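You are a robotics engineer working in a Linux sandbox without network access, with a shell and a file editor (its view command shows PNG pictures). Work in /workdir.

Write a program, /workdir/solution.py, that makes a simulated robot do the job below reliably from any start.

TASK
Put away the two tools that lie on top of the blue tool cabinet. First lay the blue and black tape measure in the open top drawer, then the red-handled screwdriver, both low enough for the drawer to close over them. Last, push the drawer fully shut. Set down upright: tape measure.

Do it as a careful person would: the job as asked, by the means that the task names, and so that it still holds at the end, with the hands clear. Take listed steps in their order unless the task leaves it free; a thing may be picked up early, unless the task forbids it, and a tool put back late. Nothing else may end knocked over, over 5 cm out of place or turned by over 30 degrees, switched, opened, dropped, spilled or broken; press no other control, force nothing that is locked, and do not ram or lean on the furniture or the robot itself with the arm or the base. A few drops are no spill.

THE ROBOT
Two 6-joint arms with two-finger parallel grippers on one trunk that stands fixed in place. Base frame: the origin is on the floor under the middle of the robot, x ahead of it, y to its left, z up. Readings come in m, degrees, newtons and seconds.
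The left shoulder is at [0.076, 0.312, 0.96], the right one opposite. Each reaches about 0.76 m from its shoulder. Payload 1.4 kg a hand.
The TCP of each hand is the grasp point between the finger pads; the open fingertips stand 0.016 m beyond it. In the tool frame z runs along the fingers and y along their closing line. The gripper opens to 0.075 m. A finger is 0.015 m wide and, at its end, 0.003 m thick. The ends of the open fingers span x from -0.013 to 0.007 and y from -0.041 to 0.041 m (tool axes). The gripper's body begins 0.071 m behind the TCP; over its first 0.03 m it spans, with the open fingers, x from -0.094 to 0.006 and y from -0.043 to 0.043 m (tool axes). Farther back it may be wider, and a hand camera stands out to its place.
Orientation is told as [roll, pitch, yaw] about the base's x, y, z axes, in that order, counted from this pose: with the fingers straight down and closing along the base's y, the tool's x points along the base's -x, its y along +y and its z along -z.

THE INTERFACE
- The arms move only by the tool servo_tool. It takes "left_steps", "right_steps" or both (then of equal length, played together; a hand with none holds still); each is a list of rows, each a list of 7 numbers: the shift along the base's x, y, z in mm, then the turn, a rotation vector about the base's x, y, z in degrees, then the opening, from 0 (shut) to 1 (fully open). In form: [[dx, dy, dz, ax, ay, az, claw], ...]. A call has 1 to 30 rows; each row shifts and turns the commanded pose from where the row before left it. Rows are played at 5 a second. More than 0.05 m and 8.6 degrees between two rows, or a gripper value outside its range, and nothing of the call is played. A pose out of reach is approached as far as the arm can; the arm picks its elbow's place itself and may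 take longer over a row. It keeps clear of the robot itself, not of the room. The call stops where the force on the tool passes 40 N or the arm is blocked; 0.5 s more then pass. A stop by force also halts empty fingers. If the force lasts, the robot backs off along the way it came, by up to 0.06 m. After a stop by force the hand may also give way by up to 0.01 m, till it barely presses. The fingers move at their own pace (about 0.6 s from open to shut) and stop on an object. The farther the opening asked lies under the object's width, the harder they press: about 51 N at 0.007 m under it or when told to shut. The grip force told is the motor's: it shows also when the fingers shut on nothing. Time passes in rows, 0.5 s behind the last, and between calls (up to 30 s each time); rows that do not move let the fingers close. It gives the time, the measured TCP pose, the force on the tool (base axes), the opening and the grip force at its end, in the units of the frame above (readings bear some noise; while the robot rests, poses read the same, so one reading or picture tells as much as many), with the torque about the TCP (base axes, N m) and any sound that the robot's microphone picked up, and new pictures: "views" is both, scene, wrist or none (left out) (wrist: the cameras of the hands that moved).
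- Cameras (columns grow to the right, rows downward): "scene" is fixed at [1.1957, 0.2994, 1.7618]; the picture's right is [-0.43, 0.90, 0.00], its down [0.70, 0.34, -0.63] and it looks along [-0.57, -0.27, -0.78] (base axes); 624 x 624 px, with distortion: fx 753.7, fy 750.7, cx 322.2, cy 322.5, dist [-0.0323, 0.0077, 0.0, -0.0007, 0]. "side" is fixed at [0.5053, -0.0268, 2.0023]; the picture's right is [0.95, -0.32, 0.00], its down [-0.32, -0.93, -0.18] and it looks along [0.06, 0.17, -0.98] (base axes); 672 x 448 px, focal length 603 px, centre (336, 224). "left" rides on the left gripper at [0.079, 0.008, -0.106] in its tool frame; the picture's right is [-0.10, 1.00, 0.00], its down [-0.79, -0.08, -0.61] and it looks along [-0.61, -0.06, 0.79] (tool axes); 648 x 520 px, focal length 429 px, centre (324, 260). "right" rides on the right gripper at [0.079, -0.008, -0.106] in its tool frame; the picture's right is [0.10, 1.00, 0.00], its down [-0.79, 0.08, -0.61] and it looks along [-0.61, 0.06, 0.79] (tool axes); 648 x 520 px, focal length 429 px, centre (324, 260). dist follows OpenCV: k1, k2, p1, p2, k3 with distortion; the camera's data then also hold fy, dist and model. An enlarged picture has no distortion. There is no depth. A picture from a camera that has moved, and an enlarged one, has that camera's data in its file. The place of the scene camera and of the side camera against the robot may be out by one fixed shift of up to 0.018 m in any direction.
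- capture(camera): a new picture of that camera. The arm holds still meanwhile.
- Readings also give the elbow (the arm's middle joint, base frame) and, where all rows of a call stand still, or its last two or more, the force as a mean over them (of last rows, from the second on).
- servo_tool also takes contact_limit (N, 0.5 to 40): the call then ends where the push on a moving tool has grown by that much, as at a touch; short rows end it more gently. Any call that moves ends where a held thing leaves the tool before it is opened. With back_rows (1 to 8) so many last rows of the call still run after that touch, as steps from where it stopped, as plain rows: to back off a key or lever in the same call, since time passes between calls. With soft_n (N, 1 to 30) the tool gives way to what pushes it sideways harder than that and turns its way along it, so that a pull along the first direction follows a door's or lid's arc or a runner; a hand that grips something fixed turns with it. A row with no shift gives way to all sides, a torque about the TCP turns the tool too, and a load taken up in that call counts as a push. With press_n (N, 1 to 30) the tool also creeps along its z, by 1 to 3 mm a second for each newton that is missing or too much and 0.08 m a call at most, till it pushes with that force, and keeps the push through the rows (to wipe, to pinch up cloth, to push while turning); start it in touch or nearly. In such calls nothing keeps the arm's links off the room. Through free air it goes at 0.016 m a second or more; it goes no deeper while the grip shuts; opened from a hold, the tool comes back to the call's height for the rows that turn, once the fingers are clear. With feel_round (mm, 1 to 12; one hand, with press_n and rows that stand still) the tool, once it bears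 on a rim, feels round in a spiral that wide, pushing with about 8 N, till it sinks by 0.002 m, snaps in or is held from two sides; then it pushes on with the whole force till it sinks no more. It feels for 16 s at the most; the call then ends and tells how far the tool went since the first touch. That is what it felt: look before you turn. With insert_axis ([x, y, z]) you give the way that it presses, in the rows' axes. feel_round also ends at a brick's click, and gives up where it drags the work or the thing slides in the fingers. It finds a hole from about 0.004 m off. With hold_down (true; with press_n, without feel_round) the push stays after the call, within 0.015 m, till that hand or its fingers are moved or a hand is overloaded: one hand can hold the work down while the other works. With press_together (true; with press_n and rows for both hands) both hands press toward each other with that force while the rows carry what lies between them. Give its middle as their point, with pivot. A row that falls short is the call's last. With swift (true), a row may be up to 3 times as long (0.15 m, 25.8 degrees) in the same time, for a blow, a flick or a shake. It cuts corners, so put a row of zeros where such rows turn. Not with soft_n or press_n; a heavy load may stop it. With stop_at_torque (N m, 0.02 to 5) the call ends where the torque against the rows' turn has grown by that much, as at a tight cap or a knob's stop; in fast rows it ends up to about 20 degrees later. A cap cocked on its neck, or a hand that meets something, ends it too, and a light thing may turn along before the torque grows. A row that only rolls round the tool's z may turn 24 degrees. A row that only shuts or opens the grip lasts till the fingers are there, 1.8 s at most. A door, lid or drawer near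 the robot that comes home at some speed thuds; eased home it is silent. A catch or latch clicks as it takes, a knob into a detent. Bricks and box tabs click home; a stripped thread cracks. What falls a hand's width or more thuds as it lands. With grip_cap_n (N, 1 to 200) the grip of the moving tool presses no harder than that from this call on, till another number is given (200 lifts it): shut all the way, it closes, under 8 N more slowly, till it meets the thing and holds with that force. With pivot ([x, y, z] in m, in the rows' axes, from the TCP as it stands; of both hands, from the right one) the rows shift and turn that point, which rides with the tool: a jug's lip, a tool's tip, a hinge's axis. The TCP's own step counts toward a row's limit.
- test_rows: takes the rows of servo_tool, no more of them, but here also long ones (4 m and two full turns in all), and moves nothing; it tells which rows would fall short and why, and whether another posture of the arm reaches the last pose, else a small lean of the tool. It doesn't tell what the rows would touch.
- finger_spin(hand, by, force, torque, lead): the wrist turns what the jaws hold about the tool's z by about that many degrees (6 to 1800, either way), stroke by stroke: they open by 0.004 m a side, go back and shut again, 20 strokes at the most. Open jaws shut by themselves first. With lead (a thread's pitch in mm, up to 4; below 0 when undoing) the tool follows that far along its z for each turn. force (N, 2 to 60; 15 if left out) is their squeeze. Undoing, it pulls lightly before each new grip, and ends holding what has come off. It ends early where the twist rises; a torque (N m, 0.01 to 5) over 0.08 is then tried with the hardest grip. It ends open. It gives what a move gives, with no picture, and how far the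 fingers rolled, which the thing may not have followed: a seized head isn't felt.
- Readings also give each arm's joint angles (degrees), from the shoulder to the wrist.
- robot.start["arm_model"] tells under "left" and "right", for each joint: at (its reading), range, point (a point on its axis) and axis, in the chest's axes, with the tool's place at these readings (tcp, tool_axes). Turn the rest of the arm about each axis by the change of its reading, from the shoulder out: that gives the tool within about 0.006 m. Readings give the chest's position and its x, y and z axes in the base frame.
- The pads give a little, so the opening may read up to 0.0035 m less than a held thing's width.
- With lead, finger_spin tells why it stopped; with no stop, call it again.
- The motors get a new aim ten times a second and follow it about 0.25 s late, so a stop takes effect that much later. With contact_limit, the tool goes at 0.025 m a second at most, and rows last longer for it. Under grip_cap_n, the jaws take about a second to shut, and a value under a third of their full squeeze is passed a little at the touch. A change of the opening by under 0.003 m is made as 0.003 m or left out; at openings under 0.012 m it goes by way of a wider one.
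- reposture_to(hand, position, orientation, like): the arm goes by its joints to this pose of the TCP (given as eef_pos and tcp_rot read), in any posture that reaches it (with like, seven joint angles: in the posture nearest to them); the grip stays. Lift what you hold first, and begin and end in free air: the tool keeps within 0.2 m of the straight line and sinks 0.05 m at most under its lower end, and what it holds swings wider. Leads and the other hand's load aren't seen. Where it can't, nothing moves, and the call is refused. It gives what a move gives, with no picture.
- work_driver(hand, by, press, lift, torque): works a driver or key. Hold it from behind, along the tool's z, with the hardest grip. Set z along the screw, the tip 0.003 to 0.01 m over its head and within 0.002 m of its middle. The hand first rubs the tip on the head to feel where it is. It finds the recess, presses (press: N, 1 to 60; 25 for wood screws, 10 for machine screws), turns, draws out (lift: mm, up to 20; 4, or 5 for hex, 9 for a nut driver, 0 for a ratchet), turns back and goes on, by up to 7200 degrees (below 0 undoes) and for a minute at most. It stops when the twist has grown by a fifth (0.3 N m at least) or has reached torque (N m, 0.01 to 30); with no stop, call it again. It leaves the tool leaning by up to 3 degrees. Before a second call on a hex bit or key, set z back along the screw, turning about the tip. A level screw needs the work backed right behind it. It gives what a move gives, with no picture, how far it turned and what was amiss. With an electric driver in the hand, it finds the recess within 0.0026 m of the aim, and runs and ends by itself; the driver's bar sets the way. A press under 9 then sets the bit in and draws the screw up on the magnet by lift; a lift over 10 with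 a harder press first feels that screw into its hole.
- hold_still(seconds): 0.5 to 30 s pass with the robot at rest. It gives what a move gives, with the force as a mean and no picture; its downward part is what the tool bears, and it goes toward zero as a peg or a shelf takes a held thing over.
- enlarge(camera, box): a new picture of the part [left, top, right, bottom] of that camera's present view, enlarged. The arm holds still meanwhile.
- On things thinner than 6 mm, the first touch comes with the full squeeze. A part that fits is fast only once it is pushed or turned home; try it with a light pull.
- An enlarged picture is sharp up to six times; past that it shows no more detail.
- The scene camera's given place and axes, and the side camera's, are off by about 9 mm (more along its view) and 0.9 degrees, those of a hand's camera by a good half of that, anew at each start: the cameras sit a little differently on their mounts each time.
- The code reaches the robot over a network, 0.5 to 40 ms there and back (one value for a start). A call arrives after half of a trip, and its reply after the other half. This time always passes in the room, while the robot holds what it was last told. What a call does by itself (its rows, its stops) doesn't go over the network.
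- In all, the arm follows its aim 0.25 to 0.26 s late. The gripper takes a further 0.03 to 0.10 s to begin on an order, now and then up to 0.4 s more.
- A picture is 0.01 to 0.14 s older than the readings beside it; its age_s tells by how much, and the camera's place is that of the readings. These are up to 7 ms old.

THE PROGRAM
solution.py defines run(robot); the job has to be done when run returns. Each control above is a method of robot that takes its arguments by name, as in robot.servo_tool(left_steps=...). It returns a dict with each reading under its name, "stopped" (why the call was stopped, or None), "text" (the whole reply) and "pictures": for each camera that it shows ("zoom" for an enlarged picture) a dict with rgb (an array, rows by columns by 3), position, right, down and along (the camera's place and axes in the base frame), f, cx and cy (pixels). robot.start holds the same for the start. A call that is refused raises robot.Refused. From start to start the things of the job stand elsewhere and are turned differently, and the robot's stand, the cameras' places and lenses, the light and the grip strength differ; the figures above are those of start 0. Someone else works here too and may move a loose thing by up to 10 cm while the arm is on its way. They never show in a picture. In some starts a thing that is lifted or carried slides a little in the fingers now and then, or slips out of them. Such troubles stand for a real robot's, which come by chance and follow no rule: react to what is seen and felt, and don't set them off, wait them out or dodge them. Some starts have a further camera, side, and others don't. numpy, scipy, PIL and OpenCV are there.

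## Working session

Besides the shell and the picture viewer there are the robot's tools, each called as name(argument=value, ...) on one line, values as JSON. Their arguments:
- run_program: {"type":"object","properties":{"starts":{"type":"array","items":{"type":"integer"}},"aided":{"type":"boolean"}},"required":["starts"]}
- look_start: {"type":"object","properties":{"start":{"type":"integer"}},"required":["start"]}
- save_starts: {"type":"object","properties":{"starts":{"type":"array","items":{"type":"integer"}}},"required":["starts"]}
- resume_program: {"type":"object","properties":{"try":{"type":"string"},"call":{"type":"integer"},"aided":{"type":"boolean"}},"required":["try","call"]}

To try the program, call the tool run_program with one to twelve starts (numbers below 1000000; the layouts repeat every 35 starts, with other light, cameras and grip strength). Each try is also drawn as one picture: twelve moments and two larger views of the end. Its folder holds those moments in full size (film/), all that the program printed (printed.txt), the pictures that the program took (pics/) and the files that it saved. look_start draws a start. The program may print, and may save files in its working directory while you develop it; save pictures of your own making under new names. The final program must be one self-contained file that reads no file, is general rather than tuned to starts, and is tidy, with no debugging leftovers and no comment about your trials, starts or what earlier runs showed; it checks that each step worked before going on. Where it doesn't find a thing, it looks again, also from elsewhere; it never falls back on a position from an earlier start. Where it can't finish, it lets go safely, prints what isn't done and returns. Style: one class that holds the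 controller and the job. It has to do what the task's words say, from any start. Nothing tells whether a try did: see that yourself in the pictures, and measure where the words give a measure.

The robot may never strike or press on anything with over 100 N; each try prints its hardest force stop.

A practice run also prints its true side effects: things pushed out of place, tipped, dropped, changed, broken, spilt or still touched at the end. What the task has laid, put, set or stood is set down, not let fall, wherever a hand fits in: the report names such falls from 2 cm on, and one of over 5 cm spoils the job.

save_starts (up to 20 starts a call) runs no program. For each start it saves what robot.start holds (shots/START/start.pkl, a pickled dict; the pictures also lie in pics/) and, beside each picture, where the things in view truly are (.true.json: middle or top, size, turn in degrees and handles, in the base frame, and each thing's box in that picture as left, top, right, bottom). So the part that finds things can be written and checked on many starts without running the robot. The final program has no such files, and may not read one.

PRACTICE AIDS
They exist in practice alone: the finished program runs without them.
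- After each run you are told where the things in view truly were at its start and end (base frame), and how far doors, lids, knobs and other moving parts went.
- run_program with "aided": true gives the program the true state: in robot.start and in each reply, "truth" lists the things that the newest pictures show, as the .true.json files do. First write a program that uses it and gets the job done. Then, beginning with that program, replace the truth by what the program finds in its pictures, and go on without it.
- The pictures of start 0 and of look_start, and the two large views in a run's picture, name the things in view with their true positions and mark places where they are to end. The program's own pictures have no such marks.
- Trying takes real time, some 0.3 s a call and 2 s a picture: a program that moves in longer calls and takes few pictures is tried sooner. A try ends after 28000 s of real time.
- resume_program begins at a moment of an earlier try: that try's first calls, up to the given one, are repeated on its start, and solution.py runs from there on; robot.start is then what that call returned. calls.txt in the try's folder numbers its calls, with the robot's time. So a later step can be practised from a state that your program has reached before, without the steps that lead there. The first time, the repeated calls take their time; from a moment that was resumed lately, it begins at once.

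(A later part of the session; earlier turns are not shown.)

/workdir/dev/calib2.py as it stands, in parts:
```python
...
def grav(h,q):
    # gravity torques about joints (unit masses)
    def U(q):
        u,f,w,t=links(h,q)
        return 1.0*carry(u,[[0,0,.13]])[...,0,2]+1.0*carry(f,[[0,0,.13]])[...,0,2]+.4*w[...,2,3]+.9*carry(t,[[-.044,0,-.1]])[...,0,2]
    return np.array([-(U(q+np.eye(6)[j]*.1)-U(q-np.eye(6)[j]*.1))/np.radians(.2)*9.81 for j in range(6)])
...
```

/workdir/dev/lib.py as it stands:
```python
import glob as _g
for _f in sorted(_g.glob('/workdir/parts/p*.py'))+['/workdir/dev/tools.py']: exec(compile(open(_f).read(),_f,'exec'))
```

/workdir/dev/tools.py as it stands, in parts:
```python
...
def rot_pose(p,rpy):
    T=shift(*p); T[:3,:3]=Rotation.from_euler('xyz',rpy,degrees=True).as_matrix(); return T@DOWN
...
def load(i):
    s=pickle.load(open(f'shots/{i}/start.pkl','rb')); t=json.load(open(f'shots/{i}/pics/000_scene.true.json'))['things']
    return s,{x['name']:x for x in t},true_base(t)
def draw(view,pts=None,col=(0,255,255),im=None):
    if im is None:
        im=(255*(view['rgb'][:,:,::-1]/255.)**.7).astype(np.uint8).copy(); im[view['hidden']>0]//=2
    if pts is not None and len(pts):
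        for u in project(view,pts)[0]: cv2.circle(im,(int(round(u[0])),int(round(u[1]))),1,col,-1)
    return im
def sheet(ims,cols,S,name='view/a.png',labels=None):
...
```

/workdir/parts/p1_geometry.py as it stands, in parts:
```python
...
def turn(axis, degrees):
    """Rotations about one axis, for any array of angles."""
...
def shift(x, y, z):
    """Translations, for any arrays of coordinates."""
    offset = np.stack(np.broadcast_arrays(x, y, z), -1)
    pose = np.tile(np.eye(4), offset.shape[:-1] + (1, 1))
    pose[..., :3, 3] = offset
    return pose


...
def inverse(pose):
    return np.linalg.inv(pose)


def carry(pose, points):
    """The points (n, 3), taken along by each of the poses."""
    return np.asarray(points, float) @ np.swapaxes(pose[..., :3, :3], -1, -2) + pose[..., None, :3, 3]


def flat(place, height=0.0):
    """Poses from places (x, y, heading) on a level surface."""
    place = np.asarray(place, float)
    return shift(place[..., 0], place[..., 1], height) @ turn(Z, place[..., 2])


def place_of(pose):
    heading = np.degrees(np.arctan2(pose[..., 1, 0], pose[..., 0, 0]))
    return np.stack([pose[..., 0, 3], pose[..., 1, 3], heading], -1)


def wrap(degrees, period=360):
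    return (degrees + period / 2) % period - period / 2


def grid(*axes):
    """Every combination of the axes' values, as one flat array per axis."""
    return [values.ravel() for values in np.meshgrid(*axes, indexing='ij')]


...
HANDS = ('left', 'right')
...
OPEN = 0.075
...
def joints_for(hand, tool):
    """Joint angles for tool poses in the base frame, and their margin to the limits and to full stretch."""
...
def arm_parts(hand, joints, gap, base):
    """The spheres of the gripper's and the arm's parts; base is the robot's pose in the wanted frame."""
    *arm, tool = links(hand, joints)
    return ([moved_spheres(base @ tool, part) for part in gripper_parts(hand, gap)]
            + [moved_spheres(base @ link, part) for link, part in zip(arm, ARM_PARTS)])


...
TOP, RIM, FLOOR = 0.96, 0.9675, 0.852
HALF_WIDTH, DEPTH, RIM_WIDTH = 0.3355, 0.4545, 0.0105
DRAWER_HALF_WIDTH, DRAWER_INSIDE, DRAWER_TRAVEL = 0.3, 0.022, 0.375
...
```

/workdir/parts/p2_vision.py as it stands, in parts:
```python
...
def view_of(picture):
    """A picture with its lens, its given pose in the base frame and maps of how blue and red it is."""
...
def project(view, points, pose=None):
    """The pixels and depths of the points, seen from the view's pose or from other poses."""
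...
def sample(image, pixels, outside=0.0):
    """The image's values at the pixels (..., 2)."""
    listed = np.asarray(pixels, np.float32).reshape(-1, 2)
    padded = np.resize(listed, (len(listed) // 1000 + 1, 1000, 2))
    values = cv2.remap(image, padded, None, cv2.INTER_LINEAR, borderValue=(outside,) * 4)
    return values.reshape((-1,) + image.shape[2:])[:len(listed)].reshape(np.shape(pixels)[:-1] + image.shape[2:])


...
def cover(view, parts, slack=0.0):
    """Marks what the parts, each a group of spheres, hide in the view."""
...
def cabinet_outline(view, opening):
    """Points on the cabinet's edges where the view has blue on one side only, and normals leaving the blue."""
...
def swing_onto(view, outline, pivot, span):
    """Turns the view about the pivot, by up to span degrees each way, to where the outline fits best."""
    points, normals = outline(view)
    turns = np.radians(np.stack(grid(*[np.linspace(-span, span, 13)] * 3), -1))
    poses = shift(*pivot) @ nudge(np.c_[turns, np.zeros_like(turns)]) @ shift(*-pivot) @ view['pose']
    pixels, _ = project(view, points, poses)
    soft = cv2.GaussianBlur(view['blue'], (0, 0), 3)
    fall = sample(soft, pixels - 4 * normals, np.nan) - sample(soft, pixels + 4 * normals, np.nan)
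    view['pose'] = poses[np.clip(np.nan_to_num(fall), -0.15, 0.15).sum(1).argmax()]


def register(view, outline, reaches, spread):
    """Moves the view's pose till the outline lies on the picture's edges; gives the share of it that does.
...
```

```bash
cd /workdir; cat >> parts/p2_vision.py <<'EOF'

def cabinet_guesses(views, count=4):
    """Likely poses of the robot in the cabinet's frame, from the blue rim and drawer front seen from above."""
    cell, corner, half = 0.008, np.array([-1.2, -1.8]), 80
    plan = corner + cell * np.stack(np.meshgrid(np.arange(400), np.arange(450)), -1).reshape(-1, 2)

    def from_above(height):
        maps = []
        for view in views:
            pixels, depth = project(view, np.c_[plan, np.full(len(plan), height)], view['given'])
            seen = (depth > 0.1) & (np.abs((pixels - view['centre']) / view['focal']).max(1) < 1)
            blue = np.clip((sample(view['blue'], pixels) - 0.08) / 0.12, 0, 1) * seen
            maps.append(cv2.dilate(blue.reshape(450, 400), np.ones((3, 3))))
        return np.sum(maps, 0).astype(np.float32)

    def match(image, heading, lines):
        pattern = np.zeros((2 * half + 1, 2 * half + 1), np.float32)
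        for corners, weight in lines:
            points = carry(turn(Z, heading), [(x, y, 0) for x, y in corners])[:, :2] / cell + half
            cv2.polylines(pattern, [points.round().astype(np.int32)], False, weight)
        return cv2.filter2D(image, -1, pattern, borderType=cv2.BORDER_CONSTANT)

    def frame(inset):
        a, front, back = HALF_WIDTH - inset, inset, DEPTH - inset
        return [(-a, front), (a, front), (a, back), (-a, back), (-a, front)]

    rim_map, front_map, found = from_above(RIM), from_above(0.925), []
    for heading in np.arange(0, 360, 3.0):
        rim = match(rim_map, heading, [(frame(0.005), 1), (frame(0.045), -1)])
        bar = match(front_map, heading, [([(-0.3, -0.27), (0.3, -0.27)], 1), ([(-0.3, -0.22), (0.3, -0.22)], -1)])
        slide = np.zeros((25, 25), np.uint8)
        ends = carry(turn(Z, heading), [(0, -12, 0), (0, 12, 0)])[:, :2] + 12
        cv2.polylines(slide, [ends.round().astype(np.int32)], False, 1)
        score = rim + cv2.dilate(bar, slide)
        found.append((score.max(), *plan[score.argmax()], heading))
    guesses = []
    for _, *place in sorted(found, reverse=True):
        if all(abs(wrap(place[2] - other[2])) > 10 for other in guesses):
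            guesses.append(place)
    return inverse(flat(guesses[:count]))


def drawer_opening(views):
    """How far the drawer stands out: where the top edge of its blue front borders on the bright pull."""
    openings = np.arange(-0.006, DRAWER_TRAVEL + 0.01, 0.001)
    x, y = grid(np.linspace(-0.27, 0.27, 28), 0.0062 - openings)
    points, votes = np.c_[x, y, np.full(len(x), 0.927)], 0
    for view in views:
        inner, outer = (project(view, points + [0, side, 0])[0] for side in (0.004, -0.004))
        fall = np.nan_to_num(sample(view['blue'], inner, np.nan) - sample(view['blue'], outer, np.nan))
        votes += np.clip(fall, -0.3, 0.3) * (sample(view['rgb'], outer).mean(1) > 90)
    return openings[votes.reshape(28, -1).sum(0).argmax()]
EOF
cat > dev/t_cab.py <<'EOF'
exec(open('dev/lib.py').read())
import time,sys
out={}
for i in range(20):
    s,t,B=load(i); line=[]
    for names in (('scene','side'),('scene',)):
        t0=time.time()
        V=[view_of(s['pictures'][n]) for n in names]
        G=cabinet_guesses(V); d=place_of(inverse(G))-place_of(inverse(B)); d[:,2]=wrap(d[:,2])
        ok=[k for k in range(len(G)) if np.abs(d[k,:2]).max()<.05 and abs(d[k,2])<6]
        line.append('%s %s %.1fs'%(ok,(d[0]*[1000,1000,1]).round(),time.time()-t0))
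        if len(names)==2:
            sh=[]
            for v in V:
                v['pose']=G[0]@v['given']
                for h in HANDS: cover(v,arm_parts(h,np.delete(s[h+'_joint angles'],2),OPEN,G[0]),.01)
                sh.append(register(v,lambda v:cabinet_outline(v,.3),(20,12,6,3,2),(1.5,.02)))
            line.append(str(np.round(sh,2))+' open %.3f %.3f'%(drawer_opening(V),drawer_opening(V[:1]))); out[i]=[v['pose'] for v in V]
    print(i,*line,sep=' | ')
pickle.dump(out,open('dev/fixedposes.pkl','wb'))
EOF
python3 dev/t_cab.py
```

```text
0 | [0] [22.  0.  0.] 1.2s | [0.9  0.92] open 0.300 0.300 | [0] [30. -8.  0.] 1.1s
1 | [0] [-14.   2.   0.] 1.2s | [0.97 0.96] open 0.300 0.299 | [0] [-22.  18.   0.] 1.1s
2 | [0] [8. 4. 0.] 1.2s | [0.94 0.92] open 0.300 0.299 | [0] [24.  4.  0.] 1.1s
3 | [0] [  8. -36.   0.] 1.1s | [0.06 0.99] open 0.301 0.225 | [0] [ 8. 12.  0.] 1.1s
4 | [0] [-10. -18.   0.] 1.1s | [0.96 0.9 ] open 0.300 0.300 | [0] [-10. -42.   0.] 1.1s
5 | [0] [-0.  3.  0.] 1.1s | [0.94 0.96] open 0.299 0.298 | [0] [-8.  3.  3.] 1.1s
6 | [0] [  0. -12.   0.] 1.1s | [0.91 0.99] open 0.300 0.300 | [] [ 56. -28.   0.] 1.1s
7 | [2] [  14. -226. -180.] 1.1s | [0.18 0.54] open 0.292 0.287 | [0] [ 22. -42.   0.] 1.1s
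8 | [0] [-14.   6.   0.] 1.1s | [0.97 0.95] open 0.300 0.300 | [0] [2. 6. 3.] 1.1s
9 | [0] [ 6. -2.  0.] 1.2s | [0.93 0.99] open 0.299 0.298 | [0] [ -2. -10.   0.] 1.1s
10 | [0] [ 10. -18.   0.] 1.1s | [0.96 0.97] open 0.300 0.300 | [0] [ 42. -42.   3.] 1.1s
11 | [0] [-30.  14.   0.] 1.1s | [0.94 0.7 ] open 0.300 0.300 | [0] [-30.  14.   0.] 1.1s
12 | [0] [-14.  -2.   0.] 1.1s | [0.78 0.97] open 0.300 0.300 | [0] [  2. -18.   3.] 1.1s
13 | [0] [10. 10.  0.] 1.1s | [0.92 0.98] open 0.300 0.300 | [0] [18.  2. -3.] 1.1s
14 | [0] [-16.  11.   0.] 1.1s | [0.93 0.96] open 0.300 0.300 | [0] [-16.  11.   0.] 1.1s
15 | [0] [ 2. -2.  0.] 1.1s | [0.96 0.99] open 0.300 0.300 | [0] [ 26. -10.   3.] 1.1s
16 | [0] [  8. -12.   0.] 1.2s | [0.96 0.88] open 0.300 0.299 | [0] [  8. -20.   0.] 1.1s
17 | [0] [2. 6. 0.] 1.2s | [0.98 0.95] open 0.300 0.300 | [0] [ 2. 30. -3.] 1.1s
18 | [0] [  8. -29.   0.] 1.2s | [0.87 0.96] open 0.299 0.299 | [] [ 24. -53.   3.] 1.1s
19 | [0] [8. 3. 0.] 1.1s | [0.86 0.97] open 0.300 0.010 | [0] [ 8. -5.  0.] 1.1s
```

```bash
cd /workdir; cat > /tmp/a.py <<'EOF'
exec(open('dev/lib.py').read())
ims=[];L=[]
for i in (3,7,11,19):
    s,t,B=load(i)
    for n in('scene','side'):
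        v=view_of(s['pictures'][n]); v['pose']=B@v['given']
        for h in HANDS: cover(v,arm_parts(h,np.delete(s[h+'_joint angles'],2),OPEN,B),.01)
        ims.append(draw(v,cabinet_outline(v,.3)[0])); L.append(f'{i} {n}')
sheet(ims,4,380,labels=L)
EOF
python3 /tmp/a.py
```

```text
(no output)
```

View /workdir/view/a.png

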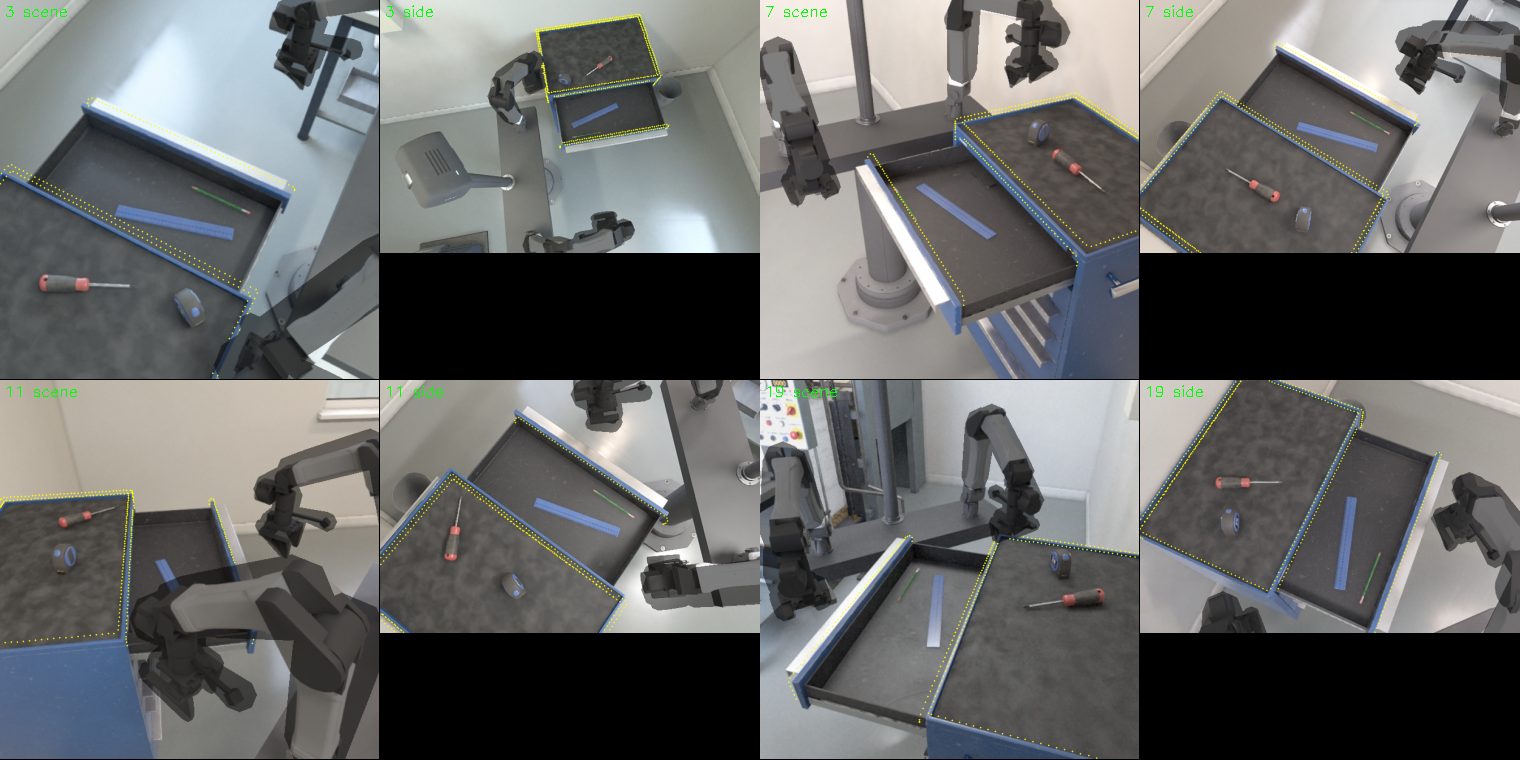

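```bash
cd /workdir; ls runs/008_start12; head -c 600 runs/008_start12/calls.txt; cat > /tmp/a.py <<'EOF'
exec(open('dev/calib2.py').read().split('def fit')[0])
for st in (12,0,2,16,5):
    o=pickle.load(open(f'runs/008_start{st}/o.pkl','rb')); h=o['h']; s,_,_=load(st)
    T=rot_pose(s[h+'_eef_pos'],s[h+'_tcp_rot'])
    if T[2,3]<1: T[2,3]=1.015
    a=joints_for(h,T)[0]; D=np.array([e['dq'] for e in o['out']]); C=a+np.cumsum(D,0); Q=np.array([e['q'] for e in o['out']])
    E=Q-C; G=np.array([grav(h,q) for q in Q]); print(st)
    for j in range(6):
        A=np.c_[np.ones(len(E)),np.tanh(D[:,j]/1.5),G[:,j]]; c=np.linalg.lstsq(A,E[:,j],rcond=None)[0]
        print('  j',j,'const %.2f fric %.2f grav %.3f'%tuple(c),'sd %.2f -> %.2f'%(E[:,j].std(),(E[:,j]-A@c).std()),'G range',G[:,j].min().round(1),G[:,j].max().round(1))
EOF
python3 /tmp/a.py
```

```text
calls.txt
film
film.png
o.pkl
pics
printed.txt
solution.py
1 1.6 s servo_tool
2 8.2 s servo_tool
3 8.9 s servo_tool
4 16.1 s servo_tool
5 20.8 s servo_tool
6 28.7 s servo_tool
7 31.2 s servo_tool
8 36.8 s servo_tool
9 41.4 s servo_tool
10 48.9 s servo_tool
11 50.5 s servo_tool
12 57.1 s servo_tool
13 58.2 s servo_tool
14 62.2 s servo_tool
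15 69.1 s servo_tool
16 70.2 s servo_tool
17 75.5 s servo_tool
18 78.2 s servo_tool
19 83.5 s servo_tool
20 90.4 s servo_tool
21 92.1 s servo_tool
22 96.7 s servo_tool
23 103.0 s servo_tool
24 110.1 s servo_tool
25 113.7 s servo_tool
26 118.4 s servo_tool
27 125.1 s servo_tool
28 127.3 s servo_tool
29 134.2 s servo_t12
  j 0 const 0.07 fric -0.20 grav 0.000 sd 0.23 -> 0.11 G range -0.0 -0.0
  j 1 const 0.94 fric -0.52 grav -0.158 sd 0.79 -> 0.26 G range 4.6 11.8
  j 2 const 1.06 fric -0.65 grav -0.168 sd 0.94 -> 0.68 G range 4.6 5.8
  j 3 const 0.40 fric -0.40 grav -0.197 sd 0.61 -> 0.48 G range 0.4 1.5
  j 4 const 0.12 fric -0.27 grav 0.220 sd 0.33 -> 0.14 G range -0.3 0.4
  j 5 const -0.01 fric -0.37 grav -129422207137.756 sd 0.40 -> 0.19 G range -0.0 0.0
0
  j 0 const 0.05 fric -0.24 grav 0.000 sd 0.32 -> 0.20 G range -0.0 -0.0
  j 1 const -0.26 fric -0.54 grav 0.071 sd 0.51 -> 0.24 G range 3.7 9.4
  j 2 const -0.83 fric -0.35 grav 0.119 sd 0.48 -> 0.32 G range 4.4 5.8
  j 3 const 0.36 fric -0.26 grav -0.213 sd 0.37 -> 0.29 G range 0.0 1.3
  j 4 const -0.02 fric -0.33 grav 0.353 sd 0.42 -> 0.20 G range -0.5 0.4
  j 5 const 0.01 fric -0.36 grav 190857667833.898 sd 0.45 -> 0.27 G range -0.0 0.0
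2
  j 0 const 0.04 fric -0.21 grav 0.000 sd 0.28 -> 0.20 G range -0.0 -0.0
  j 1 const -0.08 fric -0.36 grav -0.121 sd 0.54 -> 0.23 G range 3.4 11.2
  j 2 const 1.00 fric -0.52 grav 0.353 sd 0.63 -> 0.37 G range 4.4 5.7
  j 3 const -1.75 fric -0.34 grav -0.450 sd 0.47 -> 0.39 G range 0.2 1.4
  j 4 const 0.16 fric -0.22 grav 0.468 sd 0.50 -> 0.42 G range -0.4 0.2
  j 5 const -0.05 fric -0.26 grav -191539179867.157 sd 0.36 -> 0.21 G range -0.0 0.0
16
  j 0 const -0.10 fric -0.25 grav 0.000 sd 0.27 -> 0.12 G range -0.0 -0.0
  j 1 const 0.08 fric -0.63 grav 0.003 sd 0.67 -> 0.31 G range 3.5 11.2
  j 2 const -1.07 fric -0.46 grav 0.200 sd 0.58 -> 0.38 G range 4.4 5.7
  j 3 const 0.07 fric -0.28 grav -0.057 sd 0.42 -> 0.33 G range -0.0 1.5
  j 4 const -0.05 fric -0.26 grav 0.429 sd 0.36 -> 0.18 G range -0.5 0.5
  j 5 const -0.19 fric -0.26 grav 69359235216.550 sd 0.33 -> 0.20 G range -0.0 0.0
5
  j 0 const -0.08 fric -0.20 grav 0.000 sd 0.21 -> 0.09 G range -0.0 -0.0
  j 1 const 0.37 fric -0.47 grav -0.065 sd 0.52 -> 0.15 G range 4.2 8.6
  j 2 const -0.16 fric -0.40 grav -0.012 sd 0.45 -> 0.22 G range 4.2 5.7
  j 3 const 0.10 fric -0.39 grav 0.273 sd 0.51 -> 0.27 G range 0.1 1.4
  j 4 const -0.07 fric -0.28 grav 0.164 sd 0.35 -> 0.18 G range -0.3 0.4
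  j 5 const 0.03 fric -0.34 grav 68079016041.829 sd 0.38 -> 0.18 G range -0.0 0.0
```

```bash
cd /workdir; python3 - <<'EOF'
s=open('parts/p2_vision.py').read()
s=s[:s.index('def cabinet_guesses')]
s+='''def cabinet_guesses(view, count):
    """Likely poses of the robot in the cabinet's frame, from the blue rim and drawer front seen from above."""
    cell, half, shape = 0.01, 64, (360, 320)
    plan = np.array([-1.2, -1.8]) + cell * np.indices(shape)[::-1].reshape(2, -1).T

    def from_above(height):
        pixels, depth = project(view, np.c_[plan, np.full(len(plan), height)], view['given'])
        seen = (depth > 0.1) & (np.abs((pixels - view['centre']) / view['focal']).max(1) < 1)
        blue = np.clip((sample(cv2.dilate(view['blue'], np.ones((5, 5))), pixels) - 0.08) / 0.12, 0, 1) * seen
        return cv2.dilate(blue.reshape(shape), np.ones((2, 2)))

    def drawn(heading, lines, size):
        pattern = np.zeros((2 * size + 1, 2 * size + 1), np.float32)
        for corners, weight in lines:
            points = carry(turn(Z, heading), [(x, y, 0) for x, y in corners])[:, :2] / cell + size
            cv2.polylines(pattern, [points.round().astype(np.int32)], False, weight)
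        return pattern

    def frame(inset):
        a, front, back = HALF_WIDTH - inset, inset, DEPTH - inset
        return [(-a, front), (a, front), (a, back), (-a, back), (-a, front)]

    rim_map, front_map, found = from_above(RIM), from_above(0.925), []
    for heading in np.arange(0, 360, 2.5):
        rim = drawn(heading, [(frame(0.005), 1), (frame(0.045), -1)], half)
        front = drawn(heading, [([(-0.3, -0.26), (0.3, -0.26)], 1), ([(-0.3, -0.2), (0.3, -0.2)], -1)], half)
        slide = drawn(heading, [([(0, -0.11), (0, 0.11)], 1)], 12).astype(np.uint8)
        score = cv2.filter2D(rim_map, -1, rim) + cv2.dilate(cv2.filter2D(front_map, -1, front), slide)
        found.append((score.max(), *plan[score.argmax()], heading))
    guesses = []
    for _, *place in sorted(found, reverse=True):
        if all(abs(wrap(place[2] - other[2])) > 10 for other in guesses):
            guesses.append(place)
    return inverse(flat(guesses[:count]))


def drawer_opening(views):
    """How far the open drawer stands out, from the outline of its blue front."""
    openings, votes = np.arange(0.08, DRAWER_TRAVEL + 0.01, 0.001), 0
    for view in views:
        points, normals = cabinet_outline(view, 0.25)
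        front = points[:, 1] < -0.1
        moved = carry(shift(0, 0.25 - openings, 0), points[front])
        pixels, _ = project(view, moved)
        fall = sample(view['blue'], pixels - 1.5 * normals[front], np.nan) \\
            - sample(view['blue'], pixels + 1.5 * normals[front], np.nan)
        votes += np.clip(np.nan_to_num(fall), -0.3, 0.3).sum(1)
    return openings[votes.argmax()]


def fit_cabinet(views, base):
    """Fits the fixed views to the cabinet, from a guess at the robot's pose: the opening, and the edges that agree."""
    def rim(view):
        points, normals = cabinet_outline(view, 0.25)
        return points[points[:, 1] > -0.1], normals[points[:, 1] > -0.1]

    for view in views:
        view['pose'] = base @ view['given']
        swing_onto(view, rim, view['pose'][:3, 3], 2.5)
        register(view, rim, (8, 4), (1, 0.012))
    opening, agreement = drawer_opening(views), 0
    for view in views:
        view['fit'] = register(view, lambda seen: cabinet_outline(seen, opening), (6, 3, 2), (1, 0.012))
        agreement += len(cabinet_outline(view, opening)[0]) * (view['fit'] - 0.4)
    return agreement, drawer_opening(views)
'''
s=s.replace('''    points, normals = outline(view)
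    turns =''','''    points, normals = (values[::2] for values in outline(view))
    turns =''')
open('parts/p2_vision.py','w').write(s)
EOF
cat > dev/t_cab.py <<'EOF'
exec(open('dev/lib.py').read())
import time,sys
out={}
for i in range(20):
    s,t,B=load(i); line=[]
    for names in (('scene','side'),('scene',)):
        t0=time.time()
        V=[view_of(s['pictures'][n]) for n in names]
        for v in V:
            for h in HANDS: cover(v,arm_parts(h,np.delete(s[h+'_joint angles'],2),OPEN,np.eye(4)),.012)
        G=np.concatenate([cabinet_guesses(v,3) for v in V]); S=[fit_cabinet(V,g)[0] for g in G]; _,op=fit_cabinet(V,G[np.argmax(S)])
        b=[place_of(v['given']@inverse(v['pose'])@shift(0,0,TOP))-place_of(inverse(B)) for v in V]; d=np.array(b); d[:,2]=wrap(d[:,2])
        line.append('%s fit %s op %.3f err %s %.1fs'%(np.round(S).astype(int),np.round([v['fit'] for v in V],2),op,(d.mean(0)*[1000,1000,1]).round(),time.time()-t0))
        if len(names)==2: out[i]=[v['pose'] for v in V]
    print(i,*line,sep=' | ')
pickle.dump(out,open('dev/fixedposes.pkl','wb'))
EOF
python3 dev/t_cab.py
```

```text
0 | [295  63 -47 301 225  74] fit [0.9  0.91] op 0.299 err [16.  5.  0.] 3.6s | [ 99  23 -35] fit [0.88] op 0.298 err [26.  2.  0.] 1.4s
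1 | [522 385 433 523 383  56] fit [0.96 0.96] op 0.300 err [-5.  8.  0.] 3.9s | [225 117 136] fit [0.96] op 0.300 err [-6. 26. -0.] 1.5s
2 | [425 211  16 425 212  34] fit [0.99 0.92] op 0.301 err [ 5. -0. -0.] 3.6s | [230 116  38] fit [0.95] op 0.301 err [16.  6. -1.] 1.4s
3 | [ 438  -71 -158  435  302  -24] fit [0.97 0.99] op 0.300 err [ 4.  8. -0.] 3.6s | [102  -9 -40] fit [0.97] op 0.297 err [ 1. 23.  0.] 1.4s
4 | [493 339   3 493 338  90] fit [0.96 0.9 ] op 0.302 err [-3. -6.  0.] 3.8s | [233 117  23] fit [0.96] op 0.301 err [-11. -16.  -0.] 1.5s
5 | [352 230  80 339 229  14] fit [0.98 0.97] op 0.303 err [-4.  6.  1.] 3.5s | [206  88 -25] fit [0.98] op 0.302 err [-12.   6.   0.] 1.4s
6 | [514 287  43 512 308  36] fit [0.91 0.99] op 0.302 err [19.  2. -0.] 3.7s | [202  81  11] fit [0.91] op 0.303 err [29. -1. -1.] 1.4s
7 | [381 275  87 381 275  90] fit [0.98 0.98] op 0.300 err [-1.  2. -0.] 3.5s | [185  98  11] fit [0.96] op 0.301 err [ 7. -9.  0.] 1.4s
8 | [348 252 -92 347 253 101] fit [0.99 0.99] op 0.302 err [-6.  4.  0.] 3.4s | [136 134 -14] fit [0.98] op 0.305 err [-2.  4.  1.] 1.4s
9 | [522 265 -30 523 264  19] fit [0.93 0.99] op 0.300 err [-1. 15. -0.] 3.6s | [206  90 -14] fit [0.93] op 0.300 err [-8. 16.  0.] 1.4s
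10 | [461 298  52 466 299  12] fit [0.96 0.97] op 0.300 err [ 19. -12.   0.] 3.6s | [188 117  24] fit [0.96] op 0.301 err [ 21. -23.   1.] 1.4s
11 | [322 265  86 343 289  85] fit [0.95 0.98] op 0.301 err [-3. -9. -0.] 3.3s | [116  68  28] fit [0.85] op 0.301 err [-12.   9.  -0.] 1.4s
12 | [391 242  30 303 238  13] fit [0.8  0.97] op 0.298 err [-7.  0.  0.] 3.7s | [111  82  32] fit [0.82] op 0.296 err [ -2. -11.   1.] 1.5s
13 | [480 335 338 458 338   9] fit [0.92 0.98] op 0.300 err [ 8. 13. -0.] 3.8s | [208 105  77] fit [0.92] op 0.300 err [25. 16. -0.] 1.5s
14 | [403   3 294 402 294  61] fit [0.93 0.96] op 0.300 err [-4. 10. -0.] 3.5s | [116   9 119] fit [0.94] op 0.080 err [319. 332. 180.] 1.4s
15 | [411 330 233 408 330  68] fit [0.97 0.99] op 0.301 err [ 8. -5. -0.] 3.7s | [218 196 -12] fit [0.97] op 0.301 err [16. -3.  0.] 1.5s
16 | [432 272  -1 428 272 -38] fit [0.96 0.88] op 0.300 err [ 0. -4. -0.] 3.7s | [183 109  -8] fit [0.96] op 0.300 err [ 4. -4.  0.] 1.4s
17 | [394 313 157 393 313 349] fit [0.99 0.95] op 0.299 err [11.  7. -0.] 3.4s | [174 181  79] fit [0.98] op 0.080 err [333. 338. 180.] 1.4s
18 | [337 213 -99 334 213  89] fit [0.87 0.96] op 0.301 err [ 14. -11.   0.] 3.5s | [137  88  -8] fit [0.86] op 0.302 err [ 12. -18.   0.] 1.4s
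19 | [345 236 -57 344 238 -34] fit [0.87 0.98] op 0.298 err [0. 5. 0.] 3.7s | [118 105 -31] fit [0.88] op 0.293 err [6. 3. 1.] 1.4s
```

```bash
cd /workdir; cat > dev/data.py <<'EOF'
exec(open('dev/lib.py').read())
FP=pickle.load(open('dev/fixedposes.pkl','rb'))
def thing_pose(t,B,z):
    c=carry(B,[t['centre']])[0]; return flat([c[0],c[1],t['yaw']+place_of(B)[2]],z)
def fixed_views(i):
    s,t,B=load(i); V=[]
    for n,p in zip(('scene','side'),FP[i]):
        v=view_of(s['pictures'][n]); v['pose']=p
        b=p@inverse(v['given'])
        for h in HANDS: cover(v,arm_parts(h,np.delete(s[h+'_joint angles'],2),OPEN,b),.012)
        V.append(v)
    return V,t,B
def hand_views(st):
    r=[x for x in pickle.load(open('/tmp/runs.pkl','rb')) if x['st']==st][0]; o=pickle.load(open(f'runs/008_start{st}/o.pkl','rb')); V=[]
    for e,x in zip(o['out'],r['V']):
        v=view_of(e['pic']); v['hidden']=x['hidden']; v['pose']=x['pose']
        if register(v,lambda v:cabinet_outline(v,.3),(4,2),(.3,.002))>.75: V.append(v)
    return V
EOF
cat > /tmp/a.py <<'EOF'
exec(open('dev/data.py').read())
items=[]
for st in (12,0,2,16,5):
    s,t,B=load(st); items+=[(v,t,B) for v in hand_views(st)]
for i in range(20):
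    V,t,B=fixed_views(i); items+=[(v,t,B) for v in V]
def avg(name,faces,res):
    ims=[]
    for o,u,w,n,(nu,nw) in faces:
        a,b=np.meshgrid((np.arange(nu)-nu/2)*res,(np.arange(nw)-nw/2)*res); P=np.array(o)+a[...,None]*u+b[...,None]*w
        acc=0;W=0
        for v,t,B in items:
            if name not in t: continue
            T=thing_pose(t[name],B,TOP); c=carry(T,[o])[0]; d=v['pose'][:3,3]-c; dist=np.linalg.norm(d); cos=d@T[:3,:3]@n/dist
            if cos<.6: continue
            px,dep=project(v,carry(T,P.reshape(-1,3)))
            if dep.min()<.05 or (sample(v['hidden'],px,1)>0).mean()>.05: continue
            wt=min(v['focal'][0]/dist,1500)**2*cos**4; acc=acc+wt*sample(v['rgb'],px).reshape(nw,nu,3); W+=wt
        im=(255*(acc/W/255)**.7)[:,:,::-1].astype(np.uint8).copy() if W else np.zeros((nw,nu,3),np.uint8)
        k=int(round(.01/res)); im[nw//2%k::k,nu//2%k::k]=(0,255,255); im[nw//2-2:nw//2+3,nu//2-2:nu//2+3]=(0,255,0); ims.append(im)
    return ims
e=np.eye(3)
a=avg('tape measure',[((0,-.016,.0335),e[0],-e[2],-e[1],(300,300)),((0,.016,.0335),e[0],-e[2],e[1],(300,300)),((0,0,.062),e[0],-e[1],e[2],(300,300)),((.034,0,.0335),e[1],-e[2],e[0],(300,300)),((-.034,0,.0335),e[1],-e[2],-e[0],(300,300))],1/3000)
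b=avg('cross screwdriver',[((0,0,.024),e[0],-e[1],e[2],(750,200)),((0,-.008,.015),e[0],-e[2],-e[1],(750,200))],1/3000)
cv2.imwrite('view/a.png',np.vstack([np.hstack(a),np.hstack(b)]))
EOF
python3 /tmp/a.py
```

```text
(no output)
```

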